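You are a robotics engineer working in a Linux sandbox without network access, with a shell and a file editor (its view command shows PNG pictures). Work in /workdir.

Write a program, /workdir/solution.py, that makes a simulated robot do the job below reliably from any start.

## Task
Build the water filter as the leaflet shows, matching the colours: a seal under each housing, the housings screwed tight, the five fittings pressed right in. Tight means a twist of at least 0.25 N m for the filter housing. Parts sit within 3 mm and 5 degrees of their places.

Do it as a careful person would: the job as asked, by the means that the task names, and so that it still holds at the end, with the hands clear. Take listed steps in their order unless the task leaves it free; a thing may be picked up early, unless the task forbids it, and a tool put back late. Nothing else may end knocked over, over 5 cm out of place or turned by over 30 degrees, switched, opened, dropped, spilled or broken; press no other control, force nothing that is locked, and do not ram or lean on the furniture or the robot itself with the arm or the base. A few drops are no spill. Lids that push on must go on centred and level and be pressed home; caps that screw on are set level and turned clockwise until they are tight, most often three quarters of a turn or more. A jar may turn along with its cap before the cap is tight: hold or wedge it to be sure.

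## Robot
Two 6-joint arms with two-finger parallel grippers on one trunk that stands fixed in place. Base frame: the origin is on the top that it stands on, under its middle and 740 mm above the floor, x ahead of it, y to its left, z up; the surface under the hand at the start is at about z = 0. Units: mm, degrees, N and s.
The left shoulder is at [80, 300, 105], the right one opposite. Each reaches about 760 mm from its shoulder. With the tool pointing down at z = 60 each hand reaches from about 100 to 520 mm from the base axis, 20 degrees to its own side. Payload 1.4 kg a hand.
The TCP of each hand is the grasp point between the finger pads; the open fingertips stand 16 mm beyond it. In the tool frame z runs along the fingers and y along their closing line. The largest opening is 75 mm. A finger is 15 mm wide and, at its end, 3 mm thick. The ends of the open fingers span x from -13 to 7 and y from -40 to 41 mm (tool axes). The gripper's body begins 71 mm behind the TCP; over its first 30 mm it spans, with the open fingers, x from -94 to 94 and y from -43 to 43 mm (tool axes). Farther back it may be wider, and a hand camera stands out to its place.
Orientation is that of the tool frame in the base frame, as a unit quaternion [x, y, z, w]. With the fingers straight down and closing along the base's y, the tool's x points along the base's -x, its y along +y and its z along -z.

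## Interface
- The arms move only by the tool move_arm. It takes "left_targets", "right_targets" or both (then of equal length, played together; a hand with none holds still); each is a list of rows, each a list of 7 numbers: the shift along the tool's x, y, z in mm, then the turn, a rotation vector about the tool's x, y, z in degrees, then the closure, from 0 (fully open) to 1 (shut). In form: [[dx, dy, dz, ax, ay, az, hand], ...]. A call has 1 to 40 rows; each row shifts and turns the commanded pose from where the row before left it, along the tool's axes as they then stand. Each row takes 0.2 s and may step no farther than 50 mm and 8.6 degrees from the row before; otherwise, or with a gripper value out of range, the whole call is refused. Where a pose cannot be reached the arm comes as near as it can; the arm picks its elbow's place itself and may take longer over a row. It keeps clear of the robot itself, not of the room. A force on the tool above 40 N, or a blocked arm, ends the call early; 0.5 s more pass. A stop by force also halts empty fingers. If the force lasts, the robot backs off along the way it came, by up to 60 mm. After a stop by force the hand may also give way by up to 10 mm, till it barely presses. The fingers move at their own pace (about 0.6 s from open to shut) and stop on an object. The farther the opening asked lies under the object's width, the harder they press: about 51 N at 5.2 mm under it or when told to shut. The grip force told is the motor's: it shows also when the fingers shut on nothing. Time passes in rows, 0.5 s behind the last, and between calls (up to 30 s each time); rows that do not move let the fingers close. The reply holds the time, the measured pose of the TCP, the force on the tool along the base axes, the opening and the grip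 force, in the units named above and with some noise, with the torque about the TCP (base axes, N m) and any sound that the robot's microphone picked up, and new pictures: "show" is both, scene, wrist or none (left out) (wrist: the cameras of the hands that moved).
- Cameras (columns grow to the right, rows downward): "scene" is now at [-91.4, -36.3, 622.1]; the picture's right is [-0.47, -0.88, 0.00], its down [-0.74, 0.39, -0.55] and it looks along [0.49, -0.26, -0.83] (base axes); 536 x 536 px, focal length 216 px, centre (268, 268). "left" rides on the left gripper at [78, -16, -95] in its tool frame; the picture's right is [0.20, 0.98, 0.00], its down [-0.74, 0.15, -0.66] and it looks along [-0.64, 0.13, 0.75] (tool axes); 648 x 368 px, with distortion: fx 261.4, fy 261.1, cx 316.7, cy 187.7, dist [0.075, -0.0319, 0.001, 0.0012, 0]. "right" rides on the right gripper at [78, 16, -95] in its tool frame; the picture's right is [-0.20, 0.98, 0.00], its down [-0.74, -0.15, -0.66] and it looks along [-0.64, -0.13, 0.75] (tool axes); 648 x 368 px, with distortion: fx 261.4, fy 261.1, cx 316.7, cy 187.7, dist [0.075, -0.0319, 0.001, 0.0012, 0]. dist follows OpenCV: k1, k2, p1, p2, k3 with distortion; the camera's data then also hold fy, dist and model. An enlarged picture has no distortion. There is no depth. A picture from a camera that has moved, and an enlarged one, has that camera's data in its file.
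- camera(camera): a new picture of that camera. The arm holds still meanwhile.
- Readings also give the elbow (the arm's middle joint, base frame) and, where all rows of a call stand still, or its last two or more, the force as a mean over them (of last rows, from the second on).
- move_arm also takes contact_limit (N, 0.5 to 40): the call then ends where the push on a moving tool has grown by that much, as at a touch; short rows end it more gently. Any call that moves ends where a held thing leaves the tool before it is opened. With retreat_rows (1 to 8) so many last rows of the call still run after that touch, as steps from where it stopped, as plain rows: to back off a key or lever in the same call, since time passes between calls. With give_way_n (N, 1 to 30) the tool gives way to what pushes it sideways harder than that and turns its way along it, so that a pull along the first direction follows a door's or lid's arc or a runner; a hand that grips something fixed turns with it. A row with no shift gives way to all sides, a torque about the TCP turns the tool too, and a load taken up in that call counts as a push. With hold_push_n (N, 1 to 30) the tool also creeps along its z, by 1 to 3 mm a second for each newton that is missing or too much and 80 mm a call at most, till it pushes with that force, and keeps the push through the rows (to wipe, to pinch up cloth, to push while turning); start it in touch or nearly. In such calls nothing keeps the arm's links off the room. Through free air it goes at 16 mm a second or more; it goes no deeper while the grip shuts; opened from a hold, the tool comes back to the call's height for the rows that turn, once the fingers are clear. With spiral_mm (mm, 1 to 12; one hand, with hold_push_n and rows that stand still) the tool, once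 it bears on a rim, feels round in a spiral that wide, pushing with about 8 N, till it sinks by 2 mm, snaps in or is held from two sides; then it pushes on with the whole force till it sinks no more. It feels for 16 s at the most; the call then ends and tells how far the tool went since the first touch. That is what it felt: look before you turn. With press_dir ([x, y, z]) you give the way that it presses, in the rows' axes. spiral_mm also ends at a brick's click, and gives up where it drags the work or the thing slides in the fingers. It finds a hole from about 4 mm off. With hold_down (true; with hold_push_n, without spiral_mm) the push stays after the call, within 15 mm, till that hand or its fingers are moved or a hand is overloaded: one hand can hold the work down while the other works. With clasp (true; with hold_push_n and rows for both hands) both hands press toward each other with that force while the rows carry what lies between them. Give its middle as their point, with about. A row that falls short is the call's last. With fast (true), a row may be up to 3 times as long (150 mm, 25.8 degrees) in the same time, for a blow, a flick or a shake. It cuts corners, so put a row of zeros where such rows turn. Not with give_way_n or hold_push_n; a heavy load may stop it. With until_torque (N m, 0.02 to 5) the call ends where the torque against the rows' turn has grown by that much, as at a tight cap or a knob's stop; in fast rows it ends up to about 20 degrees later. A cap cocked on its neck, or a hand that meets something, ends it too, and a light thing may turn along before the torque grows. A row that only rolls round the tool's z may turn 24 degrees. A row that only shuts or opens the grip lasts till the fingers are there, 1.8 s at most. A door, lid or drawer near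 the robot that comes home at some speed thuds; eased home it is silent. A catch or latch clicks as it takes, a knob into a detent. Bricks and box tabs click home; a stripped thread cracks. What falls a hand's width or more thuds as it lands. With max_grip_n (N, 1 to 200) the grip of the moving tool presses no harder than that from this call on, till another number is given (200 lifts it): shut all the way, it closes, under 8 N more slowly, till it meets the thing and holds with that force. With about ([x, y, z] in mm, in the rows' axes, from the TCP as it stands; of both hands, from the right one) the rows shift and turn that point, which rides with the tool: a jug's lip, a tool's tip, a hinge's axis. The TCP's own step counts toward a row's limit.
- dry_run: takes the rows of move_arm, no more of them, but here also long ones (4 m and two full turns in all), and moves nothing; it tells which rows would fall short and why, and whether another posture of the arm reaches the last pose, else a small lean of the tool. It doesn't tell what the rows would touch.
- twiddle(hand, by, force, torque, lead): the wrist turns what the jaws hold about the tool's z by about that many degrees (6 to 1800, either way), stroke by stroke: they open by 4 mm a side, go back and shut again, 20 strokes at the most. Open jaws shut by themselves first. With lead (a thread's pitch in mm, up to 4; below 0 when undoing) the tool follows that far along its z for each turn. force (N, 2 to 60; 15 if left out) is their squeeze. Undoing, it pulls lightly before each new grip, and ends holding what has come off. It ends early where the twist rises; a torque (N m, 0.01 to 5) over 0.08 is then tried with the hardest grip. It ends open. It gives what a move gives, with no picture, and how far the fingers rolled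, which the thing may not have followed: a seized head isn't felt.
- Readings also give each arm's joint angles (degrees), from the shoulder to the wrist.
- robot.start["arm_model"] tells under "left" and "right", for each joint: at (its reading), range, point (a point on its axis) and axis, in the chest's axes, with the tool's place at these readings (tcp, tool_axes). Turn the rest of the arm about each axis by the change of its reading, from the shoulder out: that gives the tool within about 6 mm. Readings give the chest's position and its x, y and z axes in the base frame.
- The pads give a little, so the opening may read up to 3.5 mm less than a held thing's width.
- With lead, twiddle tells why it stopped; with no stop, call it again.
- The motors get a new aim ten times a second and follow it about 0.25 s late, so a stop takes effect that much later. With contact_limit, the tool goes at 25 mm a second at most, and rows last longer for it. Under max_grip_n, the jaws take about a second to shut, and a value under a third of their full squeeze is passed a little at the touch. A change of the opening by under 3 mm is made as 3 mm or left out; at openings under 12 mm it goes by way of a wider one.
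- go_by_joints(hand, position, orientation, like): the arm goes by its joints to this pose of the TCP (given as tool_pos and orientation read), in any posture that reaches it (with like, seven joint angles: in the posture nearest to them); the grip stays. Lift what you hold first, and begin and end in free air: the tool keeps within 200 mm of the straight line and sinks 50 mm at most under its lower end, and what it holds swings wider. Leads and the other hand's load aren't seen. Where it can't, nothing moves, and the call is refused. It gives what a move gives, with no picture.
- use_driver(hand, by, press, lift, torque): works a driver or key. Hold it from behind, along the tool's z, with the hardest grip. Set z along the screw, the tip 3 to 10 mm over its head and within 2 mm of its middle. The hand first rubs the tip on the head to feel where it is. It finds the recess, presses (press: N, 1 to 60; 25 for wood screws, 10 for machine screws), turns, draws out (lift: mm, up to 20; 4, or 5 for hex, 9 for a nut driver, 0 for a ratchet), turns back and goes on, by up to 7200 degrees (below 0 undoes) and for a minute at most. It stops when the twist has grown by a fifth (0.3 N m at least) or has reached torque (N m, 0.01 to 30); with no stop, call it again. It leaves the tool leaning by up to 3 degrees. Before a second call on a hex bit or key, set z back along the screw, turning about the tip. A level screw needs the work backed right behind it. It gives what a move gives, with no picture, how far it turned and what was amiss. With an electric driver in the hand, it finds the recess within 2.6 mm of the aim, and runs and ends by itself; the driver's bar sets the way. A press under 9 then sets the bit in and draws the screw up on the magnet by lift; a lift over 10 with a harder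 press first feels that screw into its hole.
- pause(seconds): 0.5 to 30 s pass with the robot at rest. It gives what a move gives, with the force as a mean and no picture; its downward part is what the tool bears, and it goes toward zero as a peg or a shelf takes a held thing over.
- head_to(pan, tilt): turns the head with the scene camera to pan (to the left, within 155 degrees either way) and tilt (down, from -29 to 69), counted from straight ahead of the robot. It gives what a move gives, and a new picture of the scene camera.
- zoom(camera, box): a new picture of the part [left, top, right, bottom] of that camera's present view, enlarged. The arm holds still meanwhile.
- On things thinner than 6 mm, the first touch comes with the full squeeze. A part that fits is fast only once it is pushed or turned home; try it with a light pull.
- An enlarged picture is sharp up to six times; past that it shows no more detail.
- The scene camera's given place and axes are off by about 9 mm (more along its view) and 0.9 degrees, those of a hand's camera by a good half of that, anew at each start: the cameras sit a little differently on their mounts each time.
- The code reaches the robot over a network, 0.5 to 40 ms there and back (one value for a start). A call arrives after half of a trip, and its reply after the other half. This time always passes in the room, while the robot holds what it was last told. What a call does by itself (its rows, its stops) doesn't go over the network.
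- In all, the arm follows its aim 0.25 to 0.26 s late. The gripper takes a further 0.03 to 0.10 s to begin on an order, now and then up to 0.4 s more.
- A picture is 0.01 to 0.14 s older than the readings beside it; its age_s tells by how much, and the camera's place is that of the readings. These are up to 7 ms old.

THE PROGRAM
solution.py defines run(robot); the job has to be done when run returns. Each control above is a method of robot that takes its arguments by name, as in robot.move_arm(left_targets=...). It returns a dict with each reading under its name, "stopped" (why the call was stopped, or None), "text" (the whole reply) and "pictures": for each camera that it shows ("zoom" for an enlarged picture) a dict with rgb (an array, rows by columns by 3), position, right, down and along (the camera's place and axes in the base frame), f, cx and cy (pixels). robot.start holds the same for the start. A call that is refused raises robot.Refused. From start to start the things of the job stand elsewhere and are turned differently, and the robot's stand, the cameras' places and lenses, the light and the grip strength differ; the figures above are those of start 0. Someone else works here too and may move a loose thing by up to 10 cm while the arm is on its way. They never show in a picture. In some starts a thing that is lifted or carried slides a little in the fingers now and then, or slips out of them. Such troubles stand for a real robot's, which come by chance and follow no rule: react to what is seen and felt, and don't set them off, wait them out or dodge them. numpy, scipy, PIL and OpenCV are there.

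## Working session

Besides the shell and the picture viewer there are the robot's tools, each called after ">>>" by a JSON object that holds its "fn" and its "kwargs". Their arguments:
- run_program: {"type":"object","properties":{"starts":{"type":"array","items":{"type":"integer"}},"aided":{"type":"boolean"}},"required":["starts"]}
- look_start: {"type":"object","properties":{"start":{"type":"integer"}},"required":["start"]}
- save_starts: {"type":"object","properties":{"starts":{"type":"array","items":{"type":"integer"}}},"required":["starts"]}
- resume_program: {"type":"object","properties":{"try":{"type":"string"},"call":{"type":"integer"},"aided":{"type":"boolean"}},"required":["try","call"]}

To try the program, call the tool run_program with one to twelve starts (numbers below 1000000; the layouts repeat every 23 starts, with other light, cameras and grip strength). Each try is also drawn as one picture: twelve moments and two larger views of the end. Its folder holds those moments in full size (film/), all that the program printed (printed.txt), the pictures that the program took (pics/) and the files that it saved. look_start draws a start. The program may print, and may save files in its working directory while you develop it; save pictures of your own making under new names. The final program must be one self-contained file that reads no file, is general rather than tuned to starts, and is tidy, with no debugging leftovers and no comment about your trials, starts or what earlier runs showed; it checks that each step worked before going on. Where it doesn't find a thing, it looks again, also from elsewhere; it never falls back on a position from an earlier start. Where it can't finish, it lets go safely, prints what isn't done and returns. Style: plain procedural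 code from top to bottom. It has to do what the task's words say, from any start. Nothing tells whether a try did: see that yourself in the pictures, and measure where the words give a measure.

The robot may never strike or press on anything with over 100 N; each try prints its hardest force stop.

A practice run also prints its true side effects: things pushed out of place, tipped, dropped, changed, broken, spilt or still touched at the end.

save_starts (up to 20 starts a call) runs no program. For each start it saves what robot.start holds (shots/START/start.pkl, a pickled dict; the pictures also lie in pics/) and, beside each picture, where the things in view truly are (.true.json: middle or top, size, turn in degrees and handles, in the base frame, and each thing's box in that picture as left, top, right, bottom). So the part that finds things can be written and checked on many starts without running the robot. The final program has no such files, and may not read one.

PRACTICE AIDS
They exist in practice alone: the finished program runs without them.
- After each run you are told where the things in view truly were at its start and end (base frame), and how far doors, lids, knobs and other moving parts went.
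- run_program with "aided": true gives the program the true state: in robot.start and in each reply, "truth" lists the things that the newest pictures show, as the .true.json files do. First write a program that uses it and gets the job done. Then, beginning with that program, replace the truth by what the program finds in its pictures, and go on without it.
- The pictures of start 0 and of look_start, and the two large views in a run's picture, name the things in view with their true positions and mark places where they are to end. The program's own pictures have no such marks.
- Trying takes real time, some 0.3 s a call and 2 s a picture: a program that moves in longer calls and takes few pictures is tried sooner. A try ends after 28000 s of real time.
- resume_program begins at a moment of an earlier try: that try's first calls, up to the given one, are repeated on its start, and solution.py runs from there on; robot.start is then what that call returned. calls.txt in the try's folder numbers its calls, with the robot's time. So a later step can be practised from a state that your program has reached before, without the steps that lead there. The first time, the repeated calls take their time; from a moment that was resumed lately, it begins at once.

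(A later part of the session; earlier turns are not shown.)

```bash
cd /workdir; cat src/l_mounting.py src/z_run.py
```

```text
# ---------------------------------------------------------------- mounting things on the base

TIGHT = .34  # N m of twist beyond that of free turning
MISSES = np.mgrid[-4:4.1:.25, -4:4.1:.25, :1].reshape(3, -1).T  # where an opening may be, from where it appears to be
TURNING = dict(GRASPS, housing=np.array([
    SimpleNamespace(tool=G, width=width, opening=opening, cost=cost, back=np.zeros(3)) for height in (97, 88, 76)
    for G, width, opening, cost in across(56, (height,), (0,), spare=14, leans=range(-60, 61, 15), cost=(97 - height) / 20)]))


def seat_for(kind, colour):
    """A thing's place on the base, with heights counted from there.

    turned counts a housing's steps of ten degrees.
    It is brought in at rise, meets the rim unless it is centred to within play, is in once it is below inside,
    and is lowered to short with the given push.
    """
    if kind in SOCKETS:
        pose, heights, push = SOCKETS[kind][0] @ shift(0, 0, SOCKET_TOP - 15), (24, 15, 9.5, 1.5, 1.1), 9
    else:
        pose = NECKS[colour] @ shift(0, 0, DECK)
        heights, push = {'seal': ((28, 15, 18, 13, 1.6), 0), 'housing': ((104, 15, 13.2, 10, 1.6), 4)}.get(kind, ((32, 23, 12, 0, 2.4), 2))
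    return SimpleNamespace(kind=kind, colour=colour, pose=pose, push=push, thing=None, hand=None,
                           sits=False, snapped=False, tight=False, turned=0, **dict(zip(('rise', 'rim', 'inside', 'short', 'play'), heights)))


def offset_from(hand, seat):
    """Looks at the held thing over its seat; gives the seat's place and the thing's offset from it."""
    arm, p = now.arms[hand], observe(hand)
    require(p['held'], f'the {seat.kind} has slipped out')
    require(p['base seen'], 'the base is not to be seen')
    place = (p['base'] @ seat.pose)[:3, 3]
    print('  off', len(now.log), f"base {p['base score']:.2f}", place - (now.base @ seat.pose)[:3, 3], (arm.tool @ arm.in_hand)[:3, 3] - place, (arm.tool @ arm.in_hand)[:2, 2] / DEG, arm.force)  #dbg
    return place, (arm.tool @ arm.in_hand)[:3, 3] - place


def push_home(hand, seat, tool):
    """Pushes the fitting that the hand holds harder and harder, till it snaps in."""
    arm, q, push = now.arms[hand], inverse(hand, tool)[0], 16
    for _ in range(7):
        seat.snapped = seat.snapped or 'snap' in drive(hand, [q], 5, press=push, still=2)['text']
        print('  push', len(now.log), f'{push:.0f}', seat.snapped, (inv(tool) @ now.arms[hand].tool)[:3, 3], now.arms[hand].force)  #dbg
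        if seat.snapped or size(arm.force) > 35 or push > 36:
            break
        push += min(4.5, 36.5 - size(arm.force))
    drive(hand, [q], 12, press=1)


def insert(hand, seat, spin):
    """Lowers the held thing into its seat, trying other spots as long as it meets the rim."""
    arm, fitting = now.arms[hand], seat.kind in SOCKETS
    odds, aim = np.exp(-(size(MISSES) / 2.2) ** 2), np.zeros(3)
    catches = np.exp(-(size(MISSES[:, None] - MISSES) / seat.play) ** 4)

    def tool_at(height):
        facing = arm.tool @ arm.in_hand if SHAPES[seat.kind]['round'] else now.base @ seat.pose @ spin
        return shift(*place + aim + height * UP) @ turn(2, np.arctan2(facing[1, 0], facing[0, 0])) @ inv(arm.in_hand)

    planned = arm.in_hand
    place, off = offset_from(hand, seat)
    require(size(apply(arm.in_hand @ inv(planned), [(0, 0, 0), (0, 0, -60)]) - [(0, 0, 0), (0, 0, -60)]).max() < 9,
            f'the {seat.kind} has slid in the fingers')
    if seat.kind == 'housing':
        pinpoint(hand, tool_at(seat.rise), tool_at(seat.rise - 12), arm.in_hand[:3, 3], 2)
        drive(hand, line(hand, tool_at(78)), 8, still=2)
        require(short_of(hand, tool_at(78)) < 10, 'the housing has caught on the cartridge')
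    for _ in range(12 if fitting else 4):
        drive(hand, line(hand, tool_at(seat.rim + 8)), 10, still=2)
        place, off = offset_from(hand, seat)
        pinpoint(hand, tool_at(seat.rim + 4), tool_at(seat.rim - 6), arm.in_hand[:3, 3], seat.play * .6)
        path = line(hand, tool_at(seat.short - 1))
        seat.snapped = 'snap' in drive(hand, [*path, path[-1]], 5, press=[0] * len(path) + [seat.push], still=2)['text']
        place, off = offset_from(hand, seat)
        if seat.snapped or off[2] < seat.inside and (seat.kind != 'seal' or size(off[:2]) < 2):
            break
        require(off[2] < seat.rim + 7, f'something is in the way of the {seat.kind}')
        drive(hand, line(hand, tool_at(seat.rim + 3)), 10)
        ray = place + off - (arm.tool @ arm.eye)[:3, 3]
        odds *= 1 - .8 * np.exp(-(size(MISSES - off * [1, 1, 0]) / seat.play) ** 4)
        odds *= np.exp(-(size(MISSES + ray * [1, 1, 0] * np.clip(seat.rim - off[2], -2, 2) / ray[2]) / 4) ** 2)
        aim = MISSES[(catches @ odds).argmax()]
        print('  MISS', len(now.log), 'next', aim)  #dbg
    else:
        require(not fitting, f'the {seat.kind} does not go in')
    if fitting and rate_pushes(hand, arm.tool @ arm.in_hand, [present_grasp(hand)])[0] < 6:
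        push_home(hand, seat, tool_at(0))
    elif seat.push:
        drive(hand, line(hand, tool_at(off[2] + 1))[-1:], 12)


def stand_off(hand, thing):
    """Brings a hand's camera to where it sees a thing well, this hand's if it can; gives that hand."""
    near = 120 + SHAPES[thing.kind]['reach'] / 2
    for far, steep in ((near + 110, 55), (near + 200, 75)):
        for viewer in sorted(hands(), key=lambda other: other != hand):
            choice = viewpoints(viewer, middle(thing), near, far, steep * DEG, 25)
            if len(choice) and attempt(travel, viewer, choice[abs(size((choice - now.arms[viewer].q) * SWEEP) - 160).argmin()]):
                return viewer
    return hand


def measure(seat):
    """The seated thing's pose from its seat, as the hand's camera shows it from here or else from nearby; None if it is not seen."""
    thing, play = seat.thing, .3 if seat.kind in SOCKETS else 1
    facing = levelled(inv(now.base) @ thing.pose)[:3, :3]
    for view in range(4):
        if view:
            seat.hand = stand_off(seat.hand, thing)
        p = observe(seat.hand, thing)
        T = p['base'] @ seat.pose
        T[:3, :3] = T[:3, :3] @ facing
        guesses = [raised(T, height) @ turn(2, yaw * DEG) for height in (0, 6, 12)
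                   for yaw in ([0] if SHAPES[thing.kind]['round'] else range(-30, 31, 10))]
        score, S = max((settle(thing.kind, S, p, [4, 2.5, 1.5, 1], (play, play, 4, 1, 1, 20)) for S in guesses), key=lambda fit: fit[0])
        found = inv(p['base'] @ seat.pose) @ S
        now.notes.append(('fit', len(now.log), thing.kind, inv(p['pose']) @ S, score))  #dbg
        print('  measured', len(now.log), f"{score:.2f} base {p['base score']:.2f}", untwist(found) * [1, 1, 1, 57, 57, 57])  #dbg
        if score > .45 and p['base seen']:
            thing.pose = now.base @ seat.pose @ shift(0, 0, found[2, 3]) @ turn(2, untwist(levelled(found))[5])
            return found
    return None


def holder():
    return next((hand for hand, arm in now.arms.items() if arm.held), None)


def still_outside(hand, seat):
    """Whether the hand still holds the thing and has not got it into its seat."""
    arm, p = now.arms[hand], observe(hand)
    off = (arm.tool @ arm.in_hand - p['base'] @ seat.pose)[:3, 3]
    return p['held'] and not seat.snapped and (off[2] > seat.inside or size(off[:2]) > 8)


def bring(seat):
    """Brings a thing to its seat, by way of the table where it has to be gripped anew, and lets go of it there."""
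    for _ in range(5):
        plan = None if holder() else fetch(seat.kind, seat)
        hand = holder()
        arm = now.arms[hand]
        cost = rate_seats(hand, arm.held, seat, [present_grasp(hand)])[:, 0]
        if arm.doubts < 2 and cost.min() < (40 if plan is None or plan.place is None else 2):
            break
        lay_down(hand, seat)
    require(arm.held, f'the {seat.kind} cannot be brought to its place')
    spin = SPINS[cost.argmin()]
    print('SEAT', len(now.log), seat.kind, f'{cost.min():.1f}', cost.argmin() * 15)  #dbg
    checkpoint('held ' + seat.kind)  #dbg
    arm.doubts += 1
    travel(hand, inverse(hand, raised(now.base @ seat.pose @ spin, seat.rise + 4) @ inv(arm.in_hand))[0])
    if not attempt(insert, hand, seat, spin) and still_outside(hand, seat):
        arm.held.trouble[hand] += 1.5
        drive(hand, line(hand, raised(arm.tool, max(5, seat.rise + seat.pose[2, 3] - (arm.tool @ arm.in_hand)[2, 3]))), 10)
        require(False, f'the {seat.kind} has to be brought in anew')
    arm.held.seat, seat.thing, seat.hand = seat, arm.held, hand
    let_go(hand)


def unseat(seat, complaint):
    """Takes a thing that turns out not to be in its seat for a loose one again."""
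    thing = seat.thing
    thing.seat = seat.thing = None
    seat.sits, seat.turned = False, 0
    resight(observe(seat.hand, thing), thing)
    require(False, complaint)


def mount(seat):
    """Puts a thing in its seat and checks how it sits."""
    if not seat.thing:
        bring(seat)
    found = measure(seat)
    height = found[2, 3] if found is not None else 0 if seat.kind in SOCKETS else np.inf
    if not seat.snapped and height > (13.3 if seat.kind == 'housing' else 11 if seat.kind in SOCKETS else 3):
        unseat(seat, f'the {seat.kind} does not sit right')
    seat.sits = True
    checkpoint('mounted ' + seat.kind)  #dbg


def plan_stroke(thing, angles):
    """The hand and grasp that can best turn a seated thing, and through which of the angles."""
    grasps, best = TURNING[thing.kind], (np.inf,)
    for hand in hands():
        cost = rate_holds(hand, thing, thing.pose @ turn(2, angles), grasps, 0)
        for first in range(36 if thing.kind == 'housing' else 1):
            total = (np.maximum.accumulate(cost[first:])[1:] / 2 + [grasp.cost for grasp in grasps] + thing.trouble[hand]
                     + 2.5 * angles[-1] / (angles[first + 1:, None] - angles[first]))
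            last, g = np.unravel_index(total.argmin(), total.shape)
            best = min(best, (total.min(), hand, grasps[g], angles[first:first + last + 2]), key=lambda plan: plan[0])
    require(len(best) > 1, f'the {thing.kind} cannot be turned')
    print('STROKE', len(now.log), f'{best[0]:.1f}', best[1], inv(best[2].tool)[:3, 2], inv(best[2].tool)[:3, 3], best[3][[0, -1]] / DEG)  #dbg
    return best[1:]


def close_in(hand, thing, grasp, angles):
    """Brings the open fingers round a seated thing; gives the postures that turn it through the angles."""
    tools = thing.pose @ turn(2, angles) @ grasp.tool
    path = np.array(way_out(hand, inverse(hand, tools[0])[0], hand_balls(hand, grasp.opening), obstacles(hand)))
    was = now.base @ thing.seat.pose
    travel(hand, path[-1], grasp.opening)
    drive(hand, path[-1:], 8)
    correction = shift(*(observe(hand)['base'] @ thing.seat.pose - was)[:3, 3])
    require(size(correction[:3, 3]) < 9, 'the base has moved')
    drive(hand, inverse(hand, correction @ forward(hand, path[::-1]))[0], 9, still=2)
    return inverse(hand, correction @ tools)[0]


def tighten(seat):
    """Screws a housing down, stroke by stroke, till the twist rises, and checks that it has come down."""
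    thing = seat.thing
    hand, grasp, angles = plan_stroke(thing, -10 * DEG * np.arange(61))
    arm, stroke, seat.hand = now.arms[hand], close_in(hand, thing, grasp, angles), hand
    felt, squeeze, limit, at = [.06] * 3, 26, seat.turned + 200, 0
    while felt[-1] < np.median(felt) + TIGHT and seat.turned < limit:
        if at == 0:
            grip(hand, 0, squeeze)
            require(abs(arm.opening - grasp.width) < 6, 'the fingers missed the housing')
        some = stroke[at + 1:at + (4 if seat.turned < 75 else 2)]
        drive(hand, some, 15, press=squeeze / 6, max_grip_n=squeeze)
        at, seat.turned = at + len(some), seat.turned + len(some)
        felt.append(arm.torque[2])
        print('  turn', len(now.log), seat.turned, (inv(forward(hand, some[-1])) @ arm.tool)[:3, 3], arm.force, (arm.torque * 100).round(), arm.opening)  #dbg
        if felt[-1] > np.median(felt) + TIGHT / 2:
            squeeze = min(squeeze + 10, 56)
        if at == len(stroke) - 1 and felt[-1] < np.median(felt) + TIGHT:
            drive(hand, some[-1:], 15, still=0)
            grip(hand, grasp.opening)
            drive(hand, stroke[::-1], 28, still=2)
            at = 0
    drive(hand, stroke[at:at + 1], 15, still=0)
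    grip(hand, grasp.opening)
    withdraw(hand)
    found = measure(seat)
    require(seat.turned < limit and (found is None or found[2, 3] < 8), 'the housing is not tight')
    seat.tight = True


def press(seat):
    """Grips a fitting anew that has not snapped into its socket yet, and pushes it home."""
    thing, options = seat.thing, []
    poses, grasps = spun(thing.kind, thing.pose), GRASPS[thing.kind]
    for hand in hands():
        cost = rate_holds(hand, thing, poses, grasps, 0) + rate_pushes(hand, poses, grasps) + [grasp.cost for grasp in grasps]
        options.append((cost.min() + thing.trouble[hand], hand, *np.unravel_index(cost.argmin(), cost.shape)))
    cost, hand, spin, g = min(options)
    print('PRESS', len(now.log), f'{cost:.1f}', hand, inv(grasps[g].tool)[:3, 2], inv(grasps[g].tool)[:3, 3])  #dbg
    require(cost < np.inf, f'the {thing.kind} cannot be pressed')
    thing.trouble[hand] += 1.5
    seat.hand = hand
    q = close_in(hand, thing, grasps[g], np.array([spin * 15 * DEG]))[0]
    grip(hand, 0, 55)
    gripped = now.arms[hand].opening > 3
    if gripped:
        push_home(hand, seat, raised(forward(hand, q), (now.base @ seat.pose - thing.pose)[2, 3]))
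    grip(hand, grasps[g].opening)
    withdraw(hand)
    found = measure(seat)
    if found is None and not gripped:
        unseat(seat, f'the {thing.kind} is not in its socket')
    require(seat.snapped or found is not None and found[2, 3] < 1.5, f'the {thing.kind} is not pressed home')
    seat.snapped = True


def align(seat):
    """Turns a fitting in its socket till it points as the leaflet shows."""
    thing = seat.thing
    for _ in range(7):
        found = measure(seat)
        require(found is not None, f'the {thing.kind} is not to be seen')
        angle = -untwist(found)[5]
        if abs(angle) < 2.2 * DEG:
            return
        seat.hand, grasp, angles = plan_stroke(thing, np.linspace(0, angle, 2 + int(abs(angle) / (10 * DEG))))
        stroke = close_in(seat.hand, thing, grasp, angles)
        grip(seat.hand, 0, 40)
        drive(seat.hand, stroke, 8, press=1, still=2)
        thing.pose = thing.pose @ turn(2, angles[-1])
        grip(seat.hand, grasp.opening)
        withdraw(seat.hand)
    require(False, f'the {thing.kind} does not point the right way')


# ---------------------------------------------------------------- the job

def recover():
    """Gets both hands clear after a setback and finds out whether they still hold anything."""
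    for hand, arm in now.arms.items():
        if size(arm.q - PARK) > .15:
            if arm.held:
                attempt(check_hold, hand, observe(hand))
            elif arm.closure == 1:
                attempt(grip, hand, min(arm.opening + 12, 75))
            attempt(withdraw, hand)


def complete(seat):
    """Does what is left to do at a seat."""
    if not seat.sits:
        mount(seat)
    if seat.kind == 'housing' and not seat.tight:
        tighten(seat)
    if seat.kind in SOCKETS and not seat.snapped:
        press(seat)
    if not SHAPES[seat.kind]['round']:
        align(seat)


def plan_job():
    """The seats in the leaflet's order; of the necks, the one farthest from the arms comes first."""
    necks = sorted(NECKS, key=lambda colour: -min(size((now.base @ NECKS[colour])[:2, 3] - (60, y)) for y in (-300, 300)))
    now.seats = ([seat_for(kind or colour, colour) for kind in ('seal', None, 'housing') for colour in necks]
                 + [seat_for(kind, SOCKETS[kind][1]) for kind in ('bung', 'gauge', 'elbow', 'spout', 'knob')])


def build():
    while now.seats:
        setbacks = 0
        while not attempt(complete, now.seats[0]):
            recover()
            setbacks += 1
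            require(setbacks < 10, f'giving up on the {now.seats[0].kind}')
        seat = now.seats[0]  #dbg
        now.seats.pop(0)
        checkpoint('done ' + seat.kind)  #dbg


def prepare():
    survey()
    calibrate()
    search(8)
    plan_job()
    checkpoint('prepared')  #dbg


def run(robot):
    wake(robot)
    if attempt(prepare):
        attempt(build)
        for seat in now.seats:
            print(f'Not done: the {seat.kind} at the {seat.colour} seat')
    else:
        print('Not done: nothing has been built')
    if holder():
        attempt(lay_down, holder(), now.seats[0])
    for hand in SIDE:
        attempt(park, hand)
```

```bash
cd /workdir; cat src/a_geometry.py src/b_shapes.py src/c_vision.py
```

```text
"""Builds the water filter: seals, cartridges, housings and fittings, in the leaflet's order.

Units are mm, rad and N. A pose is a 4x4 matrix; most helpers also take stacks of them.
"""
from types import SimpleNamespace

import cv2
import numpy as np
from scipy.optimize import least_squares
from scipy.sparse.csgraph import dijkstra
from scipy.spatial.transform import Rotation

DEG = np.pi / 180
UP = np.array([0., 0., 1.])
RNG = np.random.default_rng(0)
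now = SimpleNamespace()  # the robot, its arms and what is known of the table


def require(condition, complaint):
    """Breaks off the present attempt unless the condition holds."""
    if not condition:
        raise RuntimeError(complaint)


def attempt(step, *args):
    """Carries out a step and tells whether it went through."""
    try:
        step(*args)
    except (RuntimeError, now.robot.Refused) as setback:
        print('Setback:', setback)
        print('   at', len(now.log), [f.name for f in traceback.extract_tb(setback.__traceback__)][1:-1])  #dbg
        return False
    return True


# ---------------------------------------------------------------- poses

def unit(v):
    return v / np.maximum(np.linalg.norm(v, axis=-1, keepdims=True), 1e-12)


def size(v):
    return np.linalg.norm(v, axis=-1)


def wrap(angle):
    return (angle + np.pi) % (2 * np.pi) - np.pi


def shift(x, y, z):
    x, y, z = np.broadcast_arrays(x, y, z)
    T = np.zeros(x.shape + (4, 4)) + np.eye(4)
    T[..., 0, 3], T[..., 1, 3], T[..., 2, 3] = x, y, z
    return T


def turn(axis, angle):
    angle = np.asarray(angle, float)
    i, j = (axis + 1) % 3, (axis + 2) % 3
    T = np.zeros(angle.shape + (4, 4)) + np.eye(4)
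    T[..., i, i] = T[..., j, j] = np.cos(angle)
    T[..., j, i] = np.sin(angle)
    T[..., i, j] = -T[..., j, i]
    return T


def inv(T):
    S = np.zeros_like(T) + np.eye(4)
    S[..., :3, :3] = np.swapaxes(T[..., :3, :3], -1, -2)
    S[..., :3, 3:] = -S[..., :3, :3] @ T[..., :3, 3:]
    return S


def apply(T, points):
    return np.asarray(points, float) @ T[:3, :3].T + T[:3, 3]


def twist(v):
    """The pose made of a shift v[:3] and a rotation vector v[3:]."""
    v = np.array(v, float)
    T = shift(v[..., 0], v[..., 1], v[..., 2])
    T[..., :3, :3] = Rotation.from_rotvec(v[..., 3:].reshape(-1, 3)).as_matrix().reshape(v.shape[:-1] + (3, 3))
    return T


def untwist(T):
    w = Rotation.from_matrix(T[..., :3, :3].reshape(-1, 3, 3)).as_rotvec().reshape(T.shape[:-2] + (3,))
    return np.concatenate([T[..., :3, 3], w], -1)


def levelled(T):
    """The nearest pose that stands flat on the table."""
    return shift(T[0, 3], T[1, 3], 0) @ turn(2, np.arctan2(T[1, 0], T[0, 0]))


def raised(T, height):
    return shift(0, 0, height) @ T


def angle_between(a, b):
    return np.arccos(np.clip((a * b).sum(-1), -1, 1))


# ---------------------------------------------------------------- the arms

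SIDE = {'right': 1, 'left': -1}
AXES = [2, 1, 1, 1, 2, 0]
LINKS = [shift(0, 0, 0), shift(20, 0, 105), shift(0, 0, 264), shift(245, 0, 60), shift(74, 0, 0), shift(0, 0, 0)]
TOOL = shift(166.3, 0, -44) @ turn(1, 90 * DEG)
LOW = np.radians([-140, -88, -88, -88, -88, -118])
HIGH = np.radians([140, 118, 85, 88, 88, 118])
MASSES = [(1, 1.5, (0, 0, 130)), (2, 1., (120, 0, 50)), (3, .45, (50, 0, 30)), (4, .4, (20, 0, 0)), (5, .7, (80, 0, -20))]
PARK = np.radians([0, -30, -20, 50, 0, 0])


def frames(hand, q):
    """The frames of the six joints and of the tool."""
    T, out = shift(60, -300 * SIDE[hand], 0), []
    for i in range(6):
        T = T @ LINKS[i] @ turn(AXES[i], q[..., i])
        out.append(T)
    return out + [T @ TOOL]


def forward(hand, q):
    return frames(hand, q)[6]


def inverse(hand, T):
    """Joint angles for tool poses, and the room left to the nearest limit (below 0: out of reach)."""
    x, y, z = T[..., :3, 0], T[..., :3, 1], T[..., :3, 2]
    wrist = T[..., :3, 3] - 166.3 * z - 44 * x - [60, -300 * SIDE[hand], 105]
    q1 = np.arctan2(wrist[..., 1], wrist[..., 0])
    c, s = np.cos(q1), np.sin(q1)
    q5 = np.arcsin(np.clip(z[..., 1] * c - z[..., 0] * s, -1, 1))
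    pitch = np.arctan2(-z[..., 2], z[..., 0] * c + z[..., 1] * s)
    radius = size(wrist[..., :2])
    out, high = radius - 20 - 74 * np.cos(pitch), wrist[..., 2] + 74 * np.sin(pitch)
    span, fore = np.hypot(out, high), np.hypot(245, 60)
    at_shoulder = (264 ** 2 + span ** 2 - fore ** 2) / (2 * 264 * span)
    at_elbow = (264 ** 2 + fore ** 2 - span ** 2) / (2 * 264 * fore)
    q2 = np.arctan2(out, high) - np.arccos(np.clip(at_shoulder, -1, 1))
    q3 = np.pi / 2 - np.arccos(np.clip(at_elbow, -1, 1)) + np.arctan2(60, 245)
    top = np.stack([np.sin(pitch) * c, np.sin(pitch) * s, np.cos(pitch)], -1)
    q6 = np.arctan2((y * top).sum(-1), -(x * top).sum(-1))
    q = np.stack([q1, q2, q3, wrap(pitch - q2 - q3), q5, q6], -1)
    room = np.minimum(np.minimum(q - LOW, HIGH - q).min(-1), (radius - 50) / 300)
    return q, np.where(abs(at_shoulder) > 1, -1, np.minimum(room, 78 * DEG - abs(q5)))


def jacobian(hand, q, point):
    """How a point on the tool (m) and the tool's turn (rad) follow each joint; a row for each joint."""
    F = frames(hand, q)
    axes = np.stack([F[i][..., :3, AXES[i]] for i in range(6)], -2)
    arms = np.stack([point - F[i][..., :3, 3] for i in range(6)], -2)
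    return np.concatenate([np.cross(axes, arms) / 1000, axes], -1)


def gravity_load(hand, q):
    """The torque of the arm's own weight on each joint, in N m."""
    F, load = frames(hand, q), np.zeros(q.shape)
    for link, mass, centre in MASSES:
        load[..., :link + 1] -= 9.81 * mass * jacobian(hand, q, F[link][..., :3, :] @ (*centre, 1))[..., :link + 1, 2]
    return load


# ---------------------------------------------------------------- the things of the job

# Colours as log(R/G), log(B/G) and a range of log brightness, all counted from the table's.
TINTS = {'table': (0, 0, -.62, .6), 'white': (.17, -.15, -.3, 2), 'black': (.1, -.05, -4, -.7),
         'red': (.85, -.17, -2, 2), 'orange': (.68, -.74, -2, 2), 'yellow': (.24, -.86, -2, 2),
         'wood': (.39, -.49, -2, 2), 'green': (-.42, -.55, -2, 2), 'blue': (-.27, .36, -2, 2),
         'clear': (-.16, .17, -.5, 2)}
COLOURS = list(TINTS) + ['brass', 'grey', 'hole', 'chrome']
CHROME = COLOURS.index('chrome')
LOOKS_LIKE = {'brass': dict(wood=1, yellow=1, orange=1), 'clear': dict(blue=1), 'blue': dict(clear=.4),
              'yellow': dict(wood=.5), 'orange': dict(wood=.5), 'grey': dict.fromkeys(TINTS, 1),
              'hole': dict(wood=1, black=1)}
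MATCH = np.array([[LOOKS_LIKE.get(colour, {}).get(tint, tint == colour) for tint in TINTS] for colour in COLOURS], 'f')


def quads(rings, colour):
    faces = np.stack([rings[:-1, :-1], rings[:-1, 1:], rings[1:, 1:], rings[1:, :-1]], 2).reshape(-1, 4, 3)
    return faces, np.full(len(faces), COLOURS.index(colour))


def lathe(profile, colour, T=np.eye(4), sides=24):
    r, z = np.array(profile, float).T[..., None]
    a = np.linspace(0, 2 * np.pi, sides + 1)
    return quads(apply(T, np.stack([r * np.cos(a), r * np.sin(a), z + 0 * a], -1)), colour)


def block(low, high, colour):
    square = [(1, 0), (1, 1), (0, 1), (0, 0), (1, 0)]
    rings = np.array([[(.5, .5, 0)] * 5, [(*s, 0) for s in square], [(*s, 1) for s in square], [(.5, .5, 1)] * 5])
    return quads(low + rings * np.subtract(high, low), colour)


def tube(path, radius, colour):
    """A pipe along a path in the y-z plane."""
    steps = unit(np.diff(path, axis=0))
    side = np.cross(unit(np.r_[steps[:1], steps[1:] + steps[:-1], steps[-1:]]), [1, 0, 0])
    a = np.linspace(0, 2 * np.pi, 17)[:, None]
    rings = path[:, None] + radius * (np.cos(a) * [1, 0, 0] + np.sin(a) * side[:, None])
    return quads(np.r_[0 * rings[:1] + path[0], rings, 0 * rings[:1] + path[-1]], colour)


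def mesh(*pieces):
    """Faces with their normals and colours, and the edges between them."""
    faces, colour = (np.concatenate(x) for x in zip(*pieces))
    area = np.cross(faces[:, 2] - faces[:, 0], faces[:, 3] - faces[:, 1]) / 2
    normal = unit(area)
    corners, waiting, shared = np.round(faces * 50 + .123).astype(int), {}, []
    for face in range(len(faces)):
        for k in range(4):
            a, b = corners[face, k].tobytes(), corners[face, (k + 1) % 4].tobytes()
            if a != b and (b, a) in waiting:
                shared.append((face, k, waiting.pop((b, a))))
            else:
                waiting[a, b] = face
    one, k, other = np.array(shared).T
    return dict(faces=faces, normal=normal, area=size(area), colour=colour, rough=.3, enough=.5, one=one, other=other,
                start=faces[one, k], end=faces[one, (k + 1) % 4],
                crease=((normal[one] * normal[other]).sum(1) < .65) & (colour[one] != CHROME) | (colour[one] != colour[other]))


def can(radius, z0, z1, T=np.eye(4)):
    """A cylinder as an obstacle: its pose and half sizes."""
    return T @ shift(0, 0, (z0 + z1) / 2), np.array([radius, (z1 - z0) / 2])


def box(low, high):
    return shift(*np.add(low, high) / 2), np.subtract(high, low) / 2


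def stem(radius):
    return [(0, 0), (radius - .8, 0), (radius, .8), (radius, 15)]


def across(width, heights, depths, spins=(0,), aside=0, spare=15, leans=(*range(-120, 121, 10), -45, 45), cost=0):
    """Grips across a thing's axis, which lies that deep beyond the TCP: tool pose, width, opening and cost."""
    return [(turn(2, spin * DEG) @ shift(0, aside, height) @ turn(1, (180 + lean) * DEG) @ shift(0, 0, -depth),
             width, min(width + spare, 75), cost + .06 * depth)
            for spin in spins for height in heights for depth in depths for lean in leans]


def shape(pieces, solids, keys, anchor, least, grain, rests, grips=(), is_round=True):
    """A kind of thing. Its z axis points up when it is mounted, from its lowest point.

    It is sought as a patch of a key colour, of at least that area, round its anchor, in steps of grain.
    rests are the ways it can lie, as (tilt, spin) in degrees; it is laid down in one of the first two.
    """
    m = mesh(*pieces)
    points = np.concatenate([m['start'] + k / 6 * (m['end'] - m['start']) for k in range(7)])
    poses = [turn(1, tilt * DEG) @ turn(2, spin * DEG) for tilt, spin in rests]
    m.update(solids=solids, keys=[COLOURS.index(key) for key in keys.split()], anchor=np.array(anchor, float),
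             least=least, grain=grain, grips=grips, round=is_round, centre=np.array([0, 0, points[:, 2].max() / 2]),
             reach=size(np.ptp(points, axis=0)) / 2, dots=points[np.unique(points // 12, axis=0, return_index=True)[1]],
             fine=points[np.unique(points // 4, axis=0, return_index=True)[1]],
             rests=[raised(T, -apply(T, points)[:, 2].min()) for T in poses])
    return m


def cartridge(colour):
    profile = [(5.6, 0), (18.1, 0), (18.1, 8), (17.6, 8.1), (17.6, 86.9), (18.1, 87), (18.1, 95), (5.6, 95), (5.6, 0)]
    return shape([lathe(profile, colour, sides=32)], [can(18, 0, 95)], colour, (0, 0, 60), 600, 5, [(0, 0), (90, 0)],
                 across(36, (50,), (0,), spare=20) + across(36, (66, 82), (0,), spare=20, cost=.3))


NECKS = {colour: shift(87 * (k - 1), 30.5, 0) for k, colour in enumerate(['yellow', 'black', 'orange'])}
SOCKETS = {name: (shift(54 * (k - 2), -45.45, 0), colour, bore) for k, (name, colour, bore) in enumerate(
    [('elbow', 'blue', 5.05), ('gauge', 'black', 4.65), ('bung', 'red', 6.), ('knob', 'green', 3.75), ('spout', 'grey', 6.9)])}
DECK, NECK_TOP, SPIGOT_TOP, SOCKET_TOP, RACK_TOP = 30., 44.8, 53., 47.8, 24.
RACK_HOLES = [(-84.3, -30.2, 7.), (-30, 25, 4.), (15, -29.5, 4.7), (50, 25, 6.3), (95, -29.5, 5.3)]
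NOZZLE = shift(0, 0, 31) @ turn(0, 90 * DEG)
BEND = np.linspace(0, np.pi / 2, 7)
SWAN = np.r_[[(0, 0, 40.5)], np.c_[0 * BEND, 26.2 * np.cos(BEND) - 26.2, 105.1 + 26.2 * np.sin(BEND)],
             np.c_[0 * BEND, -45.3 - 14.6 * np.sin(BEND), 116.7 + 14.6 * np.cos(BEND)], [(0, -59.9, 101.3)]]

SHAPES = {
    'base': shape(
        [lathe([(19.5, DECK), (22.7, DECK), (22.7, NECK_TOP), (19.5, NECK_TOP), (19.5, DECK)], colour, T, 32)
         for colour, T in NECKS.items()]
        + [lathe([(4.95, DECK), (4.95, 50), (3, SPIGOT_TOP), (0, SPIGOT_TOP)], colour, T, 16) for colour, T in NECKS.items()]
        + [lathe([(11.45, DECK), (11.45, SOCKET_TOP), (bore, SOCKET_TOP), (bore, DECK)], colour, T)
           for T, colour, bore in SOCKETS.values()],
        [box((-135, -68, 0), (135, 68, DECK))] + [can(22.7, 0, NECK_TOP, T) for T in NECKS.values()]
        + [can(5, 0, SPIGOT_TOP, T) for T in NECKS.values()] + [can(11.5, 0, SOCKET_TOP, T) for T, _, _ in SOCKETS.values()],
        'red', (0, -45.45, 42), 150, 3.5, [], is_round=False),
    'rack': shape(
        [block((-112, -47.3, 0), (112, 47.3, RACK_TOP), 'wood')]
        + [lathe([(r + more, 0), (r * more, 0)], colour, shift(x, y, RACK_TOP), 16)
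           for x, y, r in RACK_HOLES[1:] for more, colour in ((1, 'wood'), (0, 'hole'))],
        [box((-112, -47.3, 0), (112, 47.3, RACK_TOP))], 'wood', (0, 0, RACK_TOP), 7000, 11, [(0, 0)], is_round=False),
    'board': shape([block((-120, -33, 0), (120, 33, 5), 'wood')],
                   [box((-120, -33, 0), (120, 33, 5))] + [can(26, 0, 16, shift(x, 0, 0)) for x in (-87, 0, 87)],
                   'wood', (0, 0, 5), 3000, 11, [(0, 0)], is_round=False),
    'seal': shape(
        [lathe([(26.3 + 2.5 * np.sin(a), 2.5 - 2.6 * np.cos(a)) for a in np.arange(.5, 9) * np.pi / 4], 'red', sides=32)], [can(29, 0, 5)],
        'red', (0, 0, 5), 150, 2.2, [(0, 0)],
        [grip for lean in range(-30, 31, 10) for aside in (26, -26) for grip in across(
            4.7, (2 + abs(lean) / 8.5,), (16,), aside=aside, spare=13, leans=(lean,), cost=abs(lean) / 2.5 - 1)]),
    'yellow': cartridge('yellow'), 'black': cartridge('black'), 'orange': cartridge('orange'),
    'housing': shape(
        [lathe([(24.1, 14), (24.1, 0), (28.4, 0), (28.4, 14), (27.8, 14.1)], 'blue', sides=32),
         lathe([(27.8, 14.1), (27.8, 92)], 'clear', sides=32),
         lathe([(27.8, 92), (27.8, 103), (24.7, 106), (0, 106)], 'blue', sides=32),
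         lathe([(0, 92), (24.1, 92), (24.1, 14)], 'clear', sides=32)],
        [can(28.3, 0, 106)], 'blue', (0, 0, 99), 350, 6, [(0, 0), (90, 0), (180, 0)],
        across(56, (50, 70), (0,), spare=19) + across(56, (36, 90), (0,), spare=19, cost=.5)),
    'elbow': shape(
        [lathe(stem(4.75) + [(8.9, 15), (8.9, 36.6), (5.9, 41), (0, 41)], 'blue'),
         lathe([(6.3, 0), (6.3, 23.2), (5.4, 24.2), (0, 24.2)], 'blue', NOZZLE)],
        [can(4.75, 0, 15), can(9, 15, 41), can(6.3, 0, 24.2, NOZZLE)], 'blue', (0, 0, 29), 120, 2.5, [(90, 0), (90, 180)],
        across(33, (31,), (6, 10, 12.5), (0,), -7.6) + across(33, (31,), (6, 10, 12.5), (180,), 7.6)
        + across(18, (28,), (2, 8), (90, 270)), False),
    'gauge': shape(
        [lathe(stem(4.25) + [(6, 15), (6, 21)], 'brass'), lathe([(6, 21), (17, 21), (17, 37), (15.3, 37)], 'black', sides=32),
         lathe([(15.3, 37), (0, 37)], 'white', sides=32)],
        [can(5, 0, 21), can(17, 21, 37)], 'black white', (0, 0, 27), 100, 2.5, [(0, 0), (90, 0), (58, 0), (180, 0)],
        across(34, (29, 32), (3, 8, 11))),
    'bung': shape(
        [lathe(stem(5.45) + [(10, 15), (10, 29.5), (7.5, 32), (0, 32)], 'red')],
        [can(5.5, 0, 15), can(10.3, 15, 32)], 'red', (0, 0, 22), 100, 2.5, [(90, 0), (0, 0), (72, 0), (180, 0)],
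        across(20.5, (22, 25), (6, 10, 12.5))),
    'knob': shape(
        [lathe(stem(3.3), 'brass'), lathe([(3.3, 15), (8.9, 15), (8.9, 21), (0, 21)], 'green'),
         lathe([(0, 21), (15, 21), (15, 34.3), (12.1, 38), (0, 38)], 'green', sides=6)],
        [can(3.3, 0, 15), can(9, 15, 21), can(15, 21, 38)], 'green', (0, 0, 29), 150, 3,
        [(90, 30), (60, 0), (90, 0), (60, 30), (180, 0)],
        across(28, (28,), (3, 7, 11))),
    'spout': shape(
        [lathe(stem(6.5) + [(10, 15), (10, 36), (6.3, 40.5), (0, 40.5)], 'chrome'), tube(SWAN, 4.7, 'chrome')],
        [can(6.5, 0, 15), can(10, 15, 40), can(5, 34, 115), box((-5, -65, 118), (5, -5, 136)), can(5, 101, 125, shift(0, -60, 0))],
        'chrome', (0, 0, 25), 500, 4, [(93, 0), (93, 180)],
        across(20, (29,), (8,), range(0, 360, 15), spare=22, leans=range(-90, 91, 10))
        + [grip for height in (56, 72) for grip in across(9.4, (height,), (3,), range(0, 360, 15), 0, 26, range(-90, 91, 15), height / 6 - 9)]
        + across(9.4, (85, 100), (3,), (90, 270), 0, 26, range(-90, 91, 10), 8), False),
}
SHAPES['base'].update(rests=[np.eye(4)], enough=.18)
SHAPES['housing']['rough'] = .5
SHAPES['spout']['centre'] = np.array([0, 0, 25.])


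# ---------------------------------------------------------------- pictures

def camera_pose(raw):
    pose = shift(*raw['position'])
    pose[:3, :3] = Rotation.from_matrix(np.c_[raw['right'], raw['down'], raw['along']]).as_matrix()
    return pose


def picture(raw):
    """An undistorted picture with a colour label for each pixel; 'busy' marks edges and 'known' what has been accounted for."""
    rgb, f, centre = raw['rgb'], raw['f'], np.array([raw['cx'], raw['cy']]) - .5
    if 'dist' in raw:
        lens, ideal = (np.array([[f, 0, centre[0]], [0, fy, centre[1]], [0, 0, 1]]) for fy in (raw['fy'], f))
        maps = cv2.initUndistortRectifyMap(lens, np.array(raw['dist'], float), None, ideal, rgb.shape[1::-1], cv2.CV_32FC1)
        rgb = cv2.remap(rgb, *maps, cv2.INTER_CUBIC, borderMode=cv2.BORDER_REPLICATE)
    image = cv2.GaussianBlur(rgb.astype('f'), (0, 0), .7)
    log = np.log(cv2.GaussianBlur(image, (0, 0), .7) + 4)
    tint = np.dstack([log[..., 0] - log[..., 1], log[..., 2] - log[..., 1], log.max(2)])
    some, table = tint[::4, ::4].reshape(-1, 3), np.array([-.28, .11, 4.7], 'f')
    for _ in range(3):
        like = (size(some[:, :2] - table[:2]) < .1) & (some[:, 2] > 4.1)
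        if like.mean() > .06:
            table = (np.median(some[like], 0) * 3 + [-.28, .11, 4.7]).astype('f') / 4
    u, v, light = cv2.split(tint - table)
    label, best = np.zeros(u.shape, np.uint8), np.full(u.shape, np.inf, 'f')
    for k, (u0, v0, dark, bright) in enumerate(TINTS.values()):
        miss = (u - u0) ** 2 + (v - v0) ** 2 + (light - np.clip(light, dark, bright)) ** 2
        label[miss < best] = k
        best = np.minimum(best, miss)
    steep = np.sqrt((cv2.Sobel(image, -1, 1, 0) ** 2 + cv2.Sobel(image, -1, 0, 1) ** 2).sum(2)) / 8
    busy = cv2.GaussianBlur(np.clip((steep - 1.5 * np.median(steep)) / 3, 0, 1), (0, 0), 1)
    return dict(image=image, label=label, busy=busy, f=f, centre=centre, pose=camera_pose(raw),
                screens=[], known=np.zeros_like(label), shadow=np.zeros_like(label))


def pixel(p, points):
    return points[..., :2] / np.maximum(points[..., 2:], 1) * p['f'] + p['centre']


def labels(p, uv, layer='label'):
    flat = uv.reshape(len(uv), -1, 2).astype('f')
    return cv2.remap(p[layer], flat, None, cv2.INTER_NEAREST).reshape(uv.shape[:-1])


def in_view(p, uv, border=4):
    return ((uv > border) & (uv < np.array(p['label'].shape[::-1]) - 1 - border)).all(-1)


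def on_plane(p, uv, z):
    """Where the rays through the pixels uv come down to the height z."""
    ray = np.concatenate([(uv - p['centre']) / p['f'], np.ones(uv.shape[:-1] + (1,))], -1) @ p['pose'][:3, :3].T
    return p['pose'][:3, 3] + ray * (z - p['pose'][2, 3]) / np.minimum(ray[..., 2:], -1e-3)


def screen(p, faces):
    """Those of the faces, given in the camera's frame, that can hide something: their planes and boxes."""
    normal = np.cross(faces[:, 2] - faces[:, 0], faces[:, 3] - faces[:, 1])
    level = (normal * faces[:, 0]).sum(1)
    front = (level < 0) & (faces[..., 2].max(1) > 1)
    faces, uv = faces[front], pixel(p, faces[front])
    sides = np.cross(faces, np.roll(faces, -1, 1))
    return np.concatenate([normal[front, None], sides], 1), level[front], uv.min(1), uv.max(1)


def hidden(p, points, screens):
    """Which points, given in the camera's frame, lie behind one of the screens."""
    behind, uv, nearer = np.zeros(len(points), bool), pixel(p, points), points - .4 * unit(points)
    for planes, level, low, high in screens:
        near = (low < uv.max(0, initial=0)).all(1) & (high > uv.min(0, initial=9999)).all(1)
        if near.any():
            reach = (planes[near].reshape(-1, 3) @ nearer.T).reshape(near.sum(), 5, -1)
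            behind |= ((reach[:, 0] < level[near, None]) & (reach[:, 1:].max(1) <= 0)).any(0)
    return behind


def outline(m, T, p, count=220):
    """Points on the visible edges of mesh m at pose T in the camera's frame, with their outward normals."""
    facing = ((inv(T)[:3, 3] - m['faces'][:, 0]) * m['normal']).sum(1) > 0
    one, other = facing[m['one']], facing[m['other']]
    edge = np.nonzero((one != other) | (one & m['crease']))[0]
    a, b = apply(T, m['start'][edge]), apply(T, m['end'][edge])
    along = pixel(p, b) - pixel(p, a)
    ends = np.r_[0, np.cumsum(size(along) * (a[:, 2] > 15) * (b[:, 2] > 15) * in_view(p, pixel(p, (a + b) / 2), -300))]
    step = np.clip(ends[-1] / count, 2.5, 9 if count > 100 else 99)
    marks = np.arange(step / 2, ends[-1], step)
    k = np.searchsorted(ends, marks) - 1
    edge, points = edge[k], a[k] + ((marks - ends[k]) / (ends[k + 1] - ends[k]))[:, None] * (b - a)[k]
    normal = unit(along[k])[:, ::-1] * [-1, 1] * np.where(one[edge], 1, -1)[:, None]
    own = ~hidden(p, points, [screen(p, apply(T, m['faces'][facing]))])
    seen = own & in_view(p, pixel(p, points)) & ~hidden(p, points, p['screens'] if count > 100 else [])
    edge = edge[seen]
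    return dict(points=apply(inv(T), points[seen]), normal=normal[seen], rim=(one != other)[edge], step=step,
                colour=m['colour'][np.where(one, m['one'], m['other'])[edge]], share=seen.sum() / max(own.sum(), 1))


def likeness(p, colour, uv):
    """How well the pixels uv suit the colours; chrome is told by the many edges of what it mirrors."""
    return labels(p, uv, 'busy') if colour.min() == CHROME else MATCH[colour, labels(p, uv)]


def find_edges(p, uv, c, reach):
    """For each point of an outline: the offset to the likeliest edge across it, and how sure that is."""
    h, chrome = max(.5, reach / 14), c['colour'].min() == CHROME
    s = np.arange(-reach - 2 * h, reach + 2.1 * h, h)
    line = (uv[:, None] + c['normal'][:, None] * s[:, None]).astype('f')
    aside = (c['normal'][:, None, ::-1] * [1, -1]).astype('f')
    values = sum(cv2.remap(p['image'], line + k * aside, None, cv2.INTER_LINEAR, borderMode=cv2.BORDER_REPLICATE) for k in (-1, 0, 1))
    slope = size(values[:, 2:] - values[:, :-2]) / (6 * h)
    depth = c['normal'][:, None] * (4 if chrome else max(2, reach / 5))
    inside, outside = (likeness(p, c['colour'][:, None], line[:, 2:-2] + k * depth) for k in (-1, 1))
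    if chrome:
        fit = (.3 + inside) * (1.3 - outside) / np.sqrt(np.maximum(slope[:, 1:-1], 12))
        inside = (.6 + .4 * inside) * (1 - .3 * outside)
    else:
        fit = (.12 + .88 * inside) * (1 - .4 * outside * c['rim'][:, None])
    peak = (slope[:, 1:-1] >= slope[:, :-2]) & (slope[:, 1:-1] > slope[:, 2:])
    best = (np.sqrt(slope[:, 1:-1]) * peak * fit * np.exp(-(s[2:-2] / reach) ** 2)).argmax(1)
    row = np.arange(len(best))
    before, at, after = (slope[row, best + k] for k in range(3))
    offset = s[best + 2] + h * np.clip(.5 * (before - after) / np.minimum(before - 2 * at + after, -1e-6), -1, 1)
    return offset, np.clip((at - 1.2) / 4, 0, 1) * peak[row, best] * (.2 + .8 * inside[row, best])


def belief(T, centre, spread, spins=False):
    """Information on a thing's own twist, from spreads (mm, degrees) along the axes that T is given in."""
    R = T[:3, :3]
    A = np.block([[R, R @ np.cross(np.eye(3), centre).T], [np.zeros((3, 3)), R]])
    A[:, 5] *= not spins
    A /= (np.array(spread) * [1, 1, 1, DEG, DEG, DEG])[:, None]
    return A.T @ A


def track(m, T, p, reaches, prior=np.zeros((6, 6)), believed=None):
    """Fits mesh m to the picture's edges, from pose T in the camera's frame; reaches are search widths in mm.

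    Returns the pose, the share of the outline that was found, and the information on the pose.
    """
    believed, score, info = T if believed is None else believed, 0., np.zeros((6, 6))
    for reach in reaches:
        c = outline(m, T, p)
        if len(c['points']) < 12:
            return T, 0., np.zeros((6, 6))
        points, normal = c['points'], c['normal']
        at = apply(T, points)
        scale = p['f'] / np.median(at[:, 2])
        offset, sure = find_edges(p, pixel(p, at), c, max(reach * scale, 2))
        target = (pixel(p, at) * normal).sum(1) + offset
        slack = max(.7, m['rough'] * scale, reach * scale / 4)
        for _ in range(4):
            at = apply(T, points)
            miss = target - (pixel(p, at) * normal).sum(1)
            pull = np.c_[normal, -(normal * at[:, :2]).sum(1) / at[:, 2]] * p['f'] / at[:, 2:] @ T[:3, :3]
            J = np.c_[pull, np.cross(points, pull)]
            weight = sure / (1 + (miss / slack) ** 2) ** 2
            JW = J.T * weight * min(1, c['step'] / 4) / (1 + (.3 * scale) ** 2)
            info = JW @ J
            damping = np.diag([.02] * 3 + [100] * 3)
            T = T @ twist(np.linalg.solve(info + prior + damping, JW @ miss - prior @ untwist(inv(believed) @ T)))
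        score = np.average(sure * np.exp(-(miss / slack / 1.5) ** 2), weights=1 + c['rim'])
    return T, score * min(1, .4 + .6 * c['share'] / m['enough']), info


def settle(kind, T, p, reaches, spread=(50, 50, .5, 1, 1, 90)):
    """Fits a thing that rests near the pose T; poses are in the base frame."""
    m, view = SHAPES[kind], inv(p['pose'])
    T, score, _ = track(m, view @ T, p, reaches, belief(T, m['centre'], spread, m['round']))
    return score, p['pose'] @ T


def agreement(p, kind, T):
    """How much of a thing at the pose T the picture would show, and which share of that has the thing's colour."""
    m, S = SHAPES[kind], inv(p['pose']) @ T
    points = apply(S, m['faces'].mean(1))
    uv = pixel(p, points)[None]
    facing = m['area'] * np.maximum(-(unit(points) * (m['normal'] @ S[:3, :3].T)).sum(1), 0)
    shown = facing * (in_view(p, uv) & (labels(p, uv, 'shadow') == 0))[0] * (points[:, 2] > 30) * ~hidden(p, points, p['screens'])
    return shown.sum() / facing.sum(), likeness(p, m['colour'], uv)[0] @ shown / max(shown.sum(), 1)


def patches(m, key, p, near, within):
    """Groups of pixels where a thing's anchor may be, going by its colour."""
    mask = (p['busy'] > .6 if key == CHROME else (MATCH[key] == 1)[p['label']]) > p['known']
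    mask = cv2.morphologyEx(mask.astype(np.uint8), cv2.MORPH_OPEN, np.ones((8, 8) if key == CHROME else (3, 3), np.uint8))
    _, groups, stats, middles = cv2.connectedComponentsWithStats(mask)
    spots = on_plane(p, middles, m['anchor'][2] / 2)
    scales = p['f'] / np.maximum(apply(inv(p['pose']), spots)[:, 2], 30)
    areas = stats[1:, 4] / scales[1:] ** 2
    for k in np.nonzero((areas > m['least']) & (areas < 30 * m['reach'] ** 2))[0] + 1:
        v, u = np.nonzero(groups[stats[k, 1]:, stats[k, 0]:][:stats[k, 3], :stats[k, 2]] == k)
        area = np.zeros(stats[k, 3:1:-1], np.uint8)
        cv2.fillConvexPoly(area, cv2.convexHull(np.c_[u, v].astype(np.int32)), 1)
        step = max(1, int(m['grain'] * scales[k] * .8))
        uv = np.argwhere(area[::step, ::step])[:, ::-1] * step + stats[k, :2]
        uv = uv[size(on_plane(p, uv, m['anchor'][2] / 2)[:, :2] - near[:2]) < within + m['anchor'][2] / 2]
        for piece in np.array_split(uv, 1 + len(uv) // 800)[:4]:
            if len(piece):
                yield piece


def detect(kind, p, near, within, floor=0, tries=8, loose=.5):
    """Likely poses of a thing in a picture, with their scores, the best first."""
    m, view, guesses = SHAPES[kind], inv(p['pose']), []
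    for uv in [uv for key in m['keys'] for uv in patches(m, key, p, near, within)]:
        for rest in raised(np.array(m['rests']), floor):
            steps = 1 if m['round'] and abs(rest[2, 2]) > .99 else int(np.clip(m['reach'] * 3 / m['grain'], 18, 72))
            spots = on_plane(p, uv, apply(rest, m['anchor'])[2])
            middle = spots.mean(0)
            moves = ((spots - middle) @ view[:3, :3].T)[:, None]
            for yaw in np.arange(steps) * 2 * np.pi / steps:
                T = turn(2, yaw) @ rest
                T = shift(*middle - apply(T, m['anchor'])) @ T
                c = outline(m, view @ T, p, 70)
                if c['rim'].sum() > 10:
                    at = (apply(view @ T, c['points']) + moves).astype('f')
                    edge, depth = pixel(p, at), c['normal'] * m['grain'] * .7 * p['f'] / at[0, 0, 2]
                    inside, outside = (likeness(p, c['colour'], edge + k * depth) for k in (-1, 1))
                    fit = np.maximum(inside * (1 - .7 * outside * c['rim']), .4 * labels(p, edge - depth, 'known')).mean(1)
                    guesses.append((fit.max(), shift(*spots[fit.argmax()] - middle) @ T))
    found, tried = [], []
    for fit, T in sorted(guesses, key=lambda g: -g[0]):
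        if fit < .25 or len(tried) >= tries:
            break
        close = [S for S in tried if size(apply(S, m['centre']) - apply(T, m['centre'])) < m['reach'] * .6]
        if len(close) < 4 and all(size(untwist(inv(S) @ T)[3:]) > 25 * DEG for S in close):
            tried.append(T)
            found.append(settle(kind, T, p, m['grain'] * np.array([2.2, 1.5, 1, .6, .3]), (50, 50, loose, loose, loose, 90)))
    return sorted(found, key=lambda g: -g[0])
```

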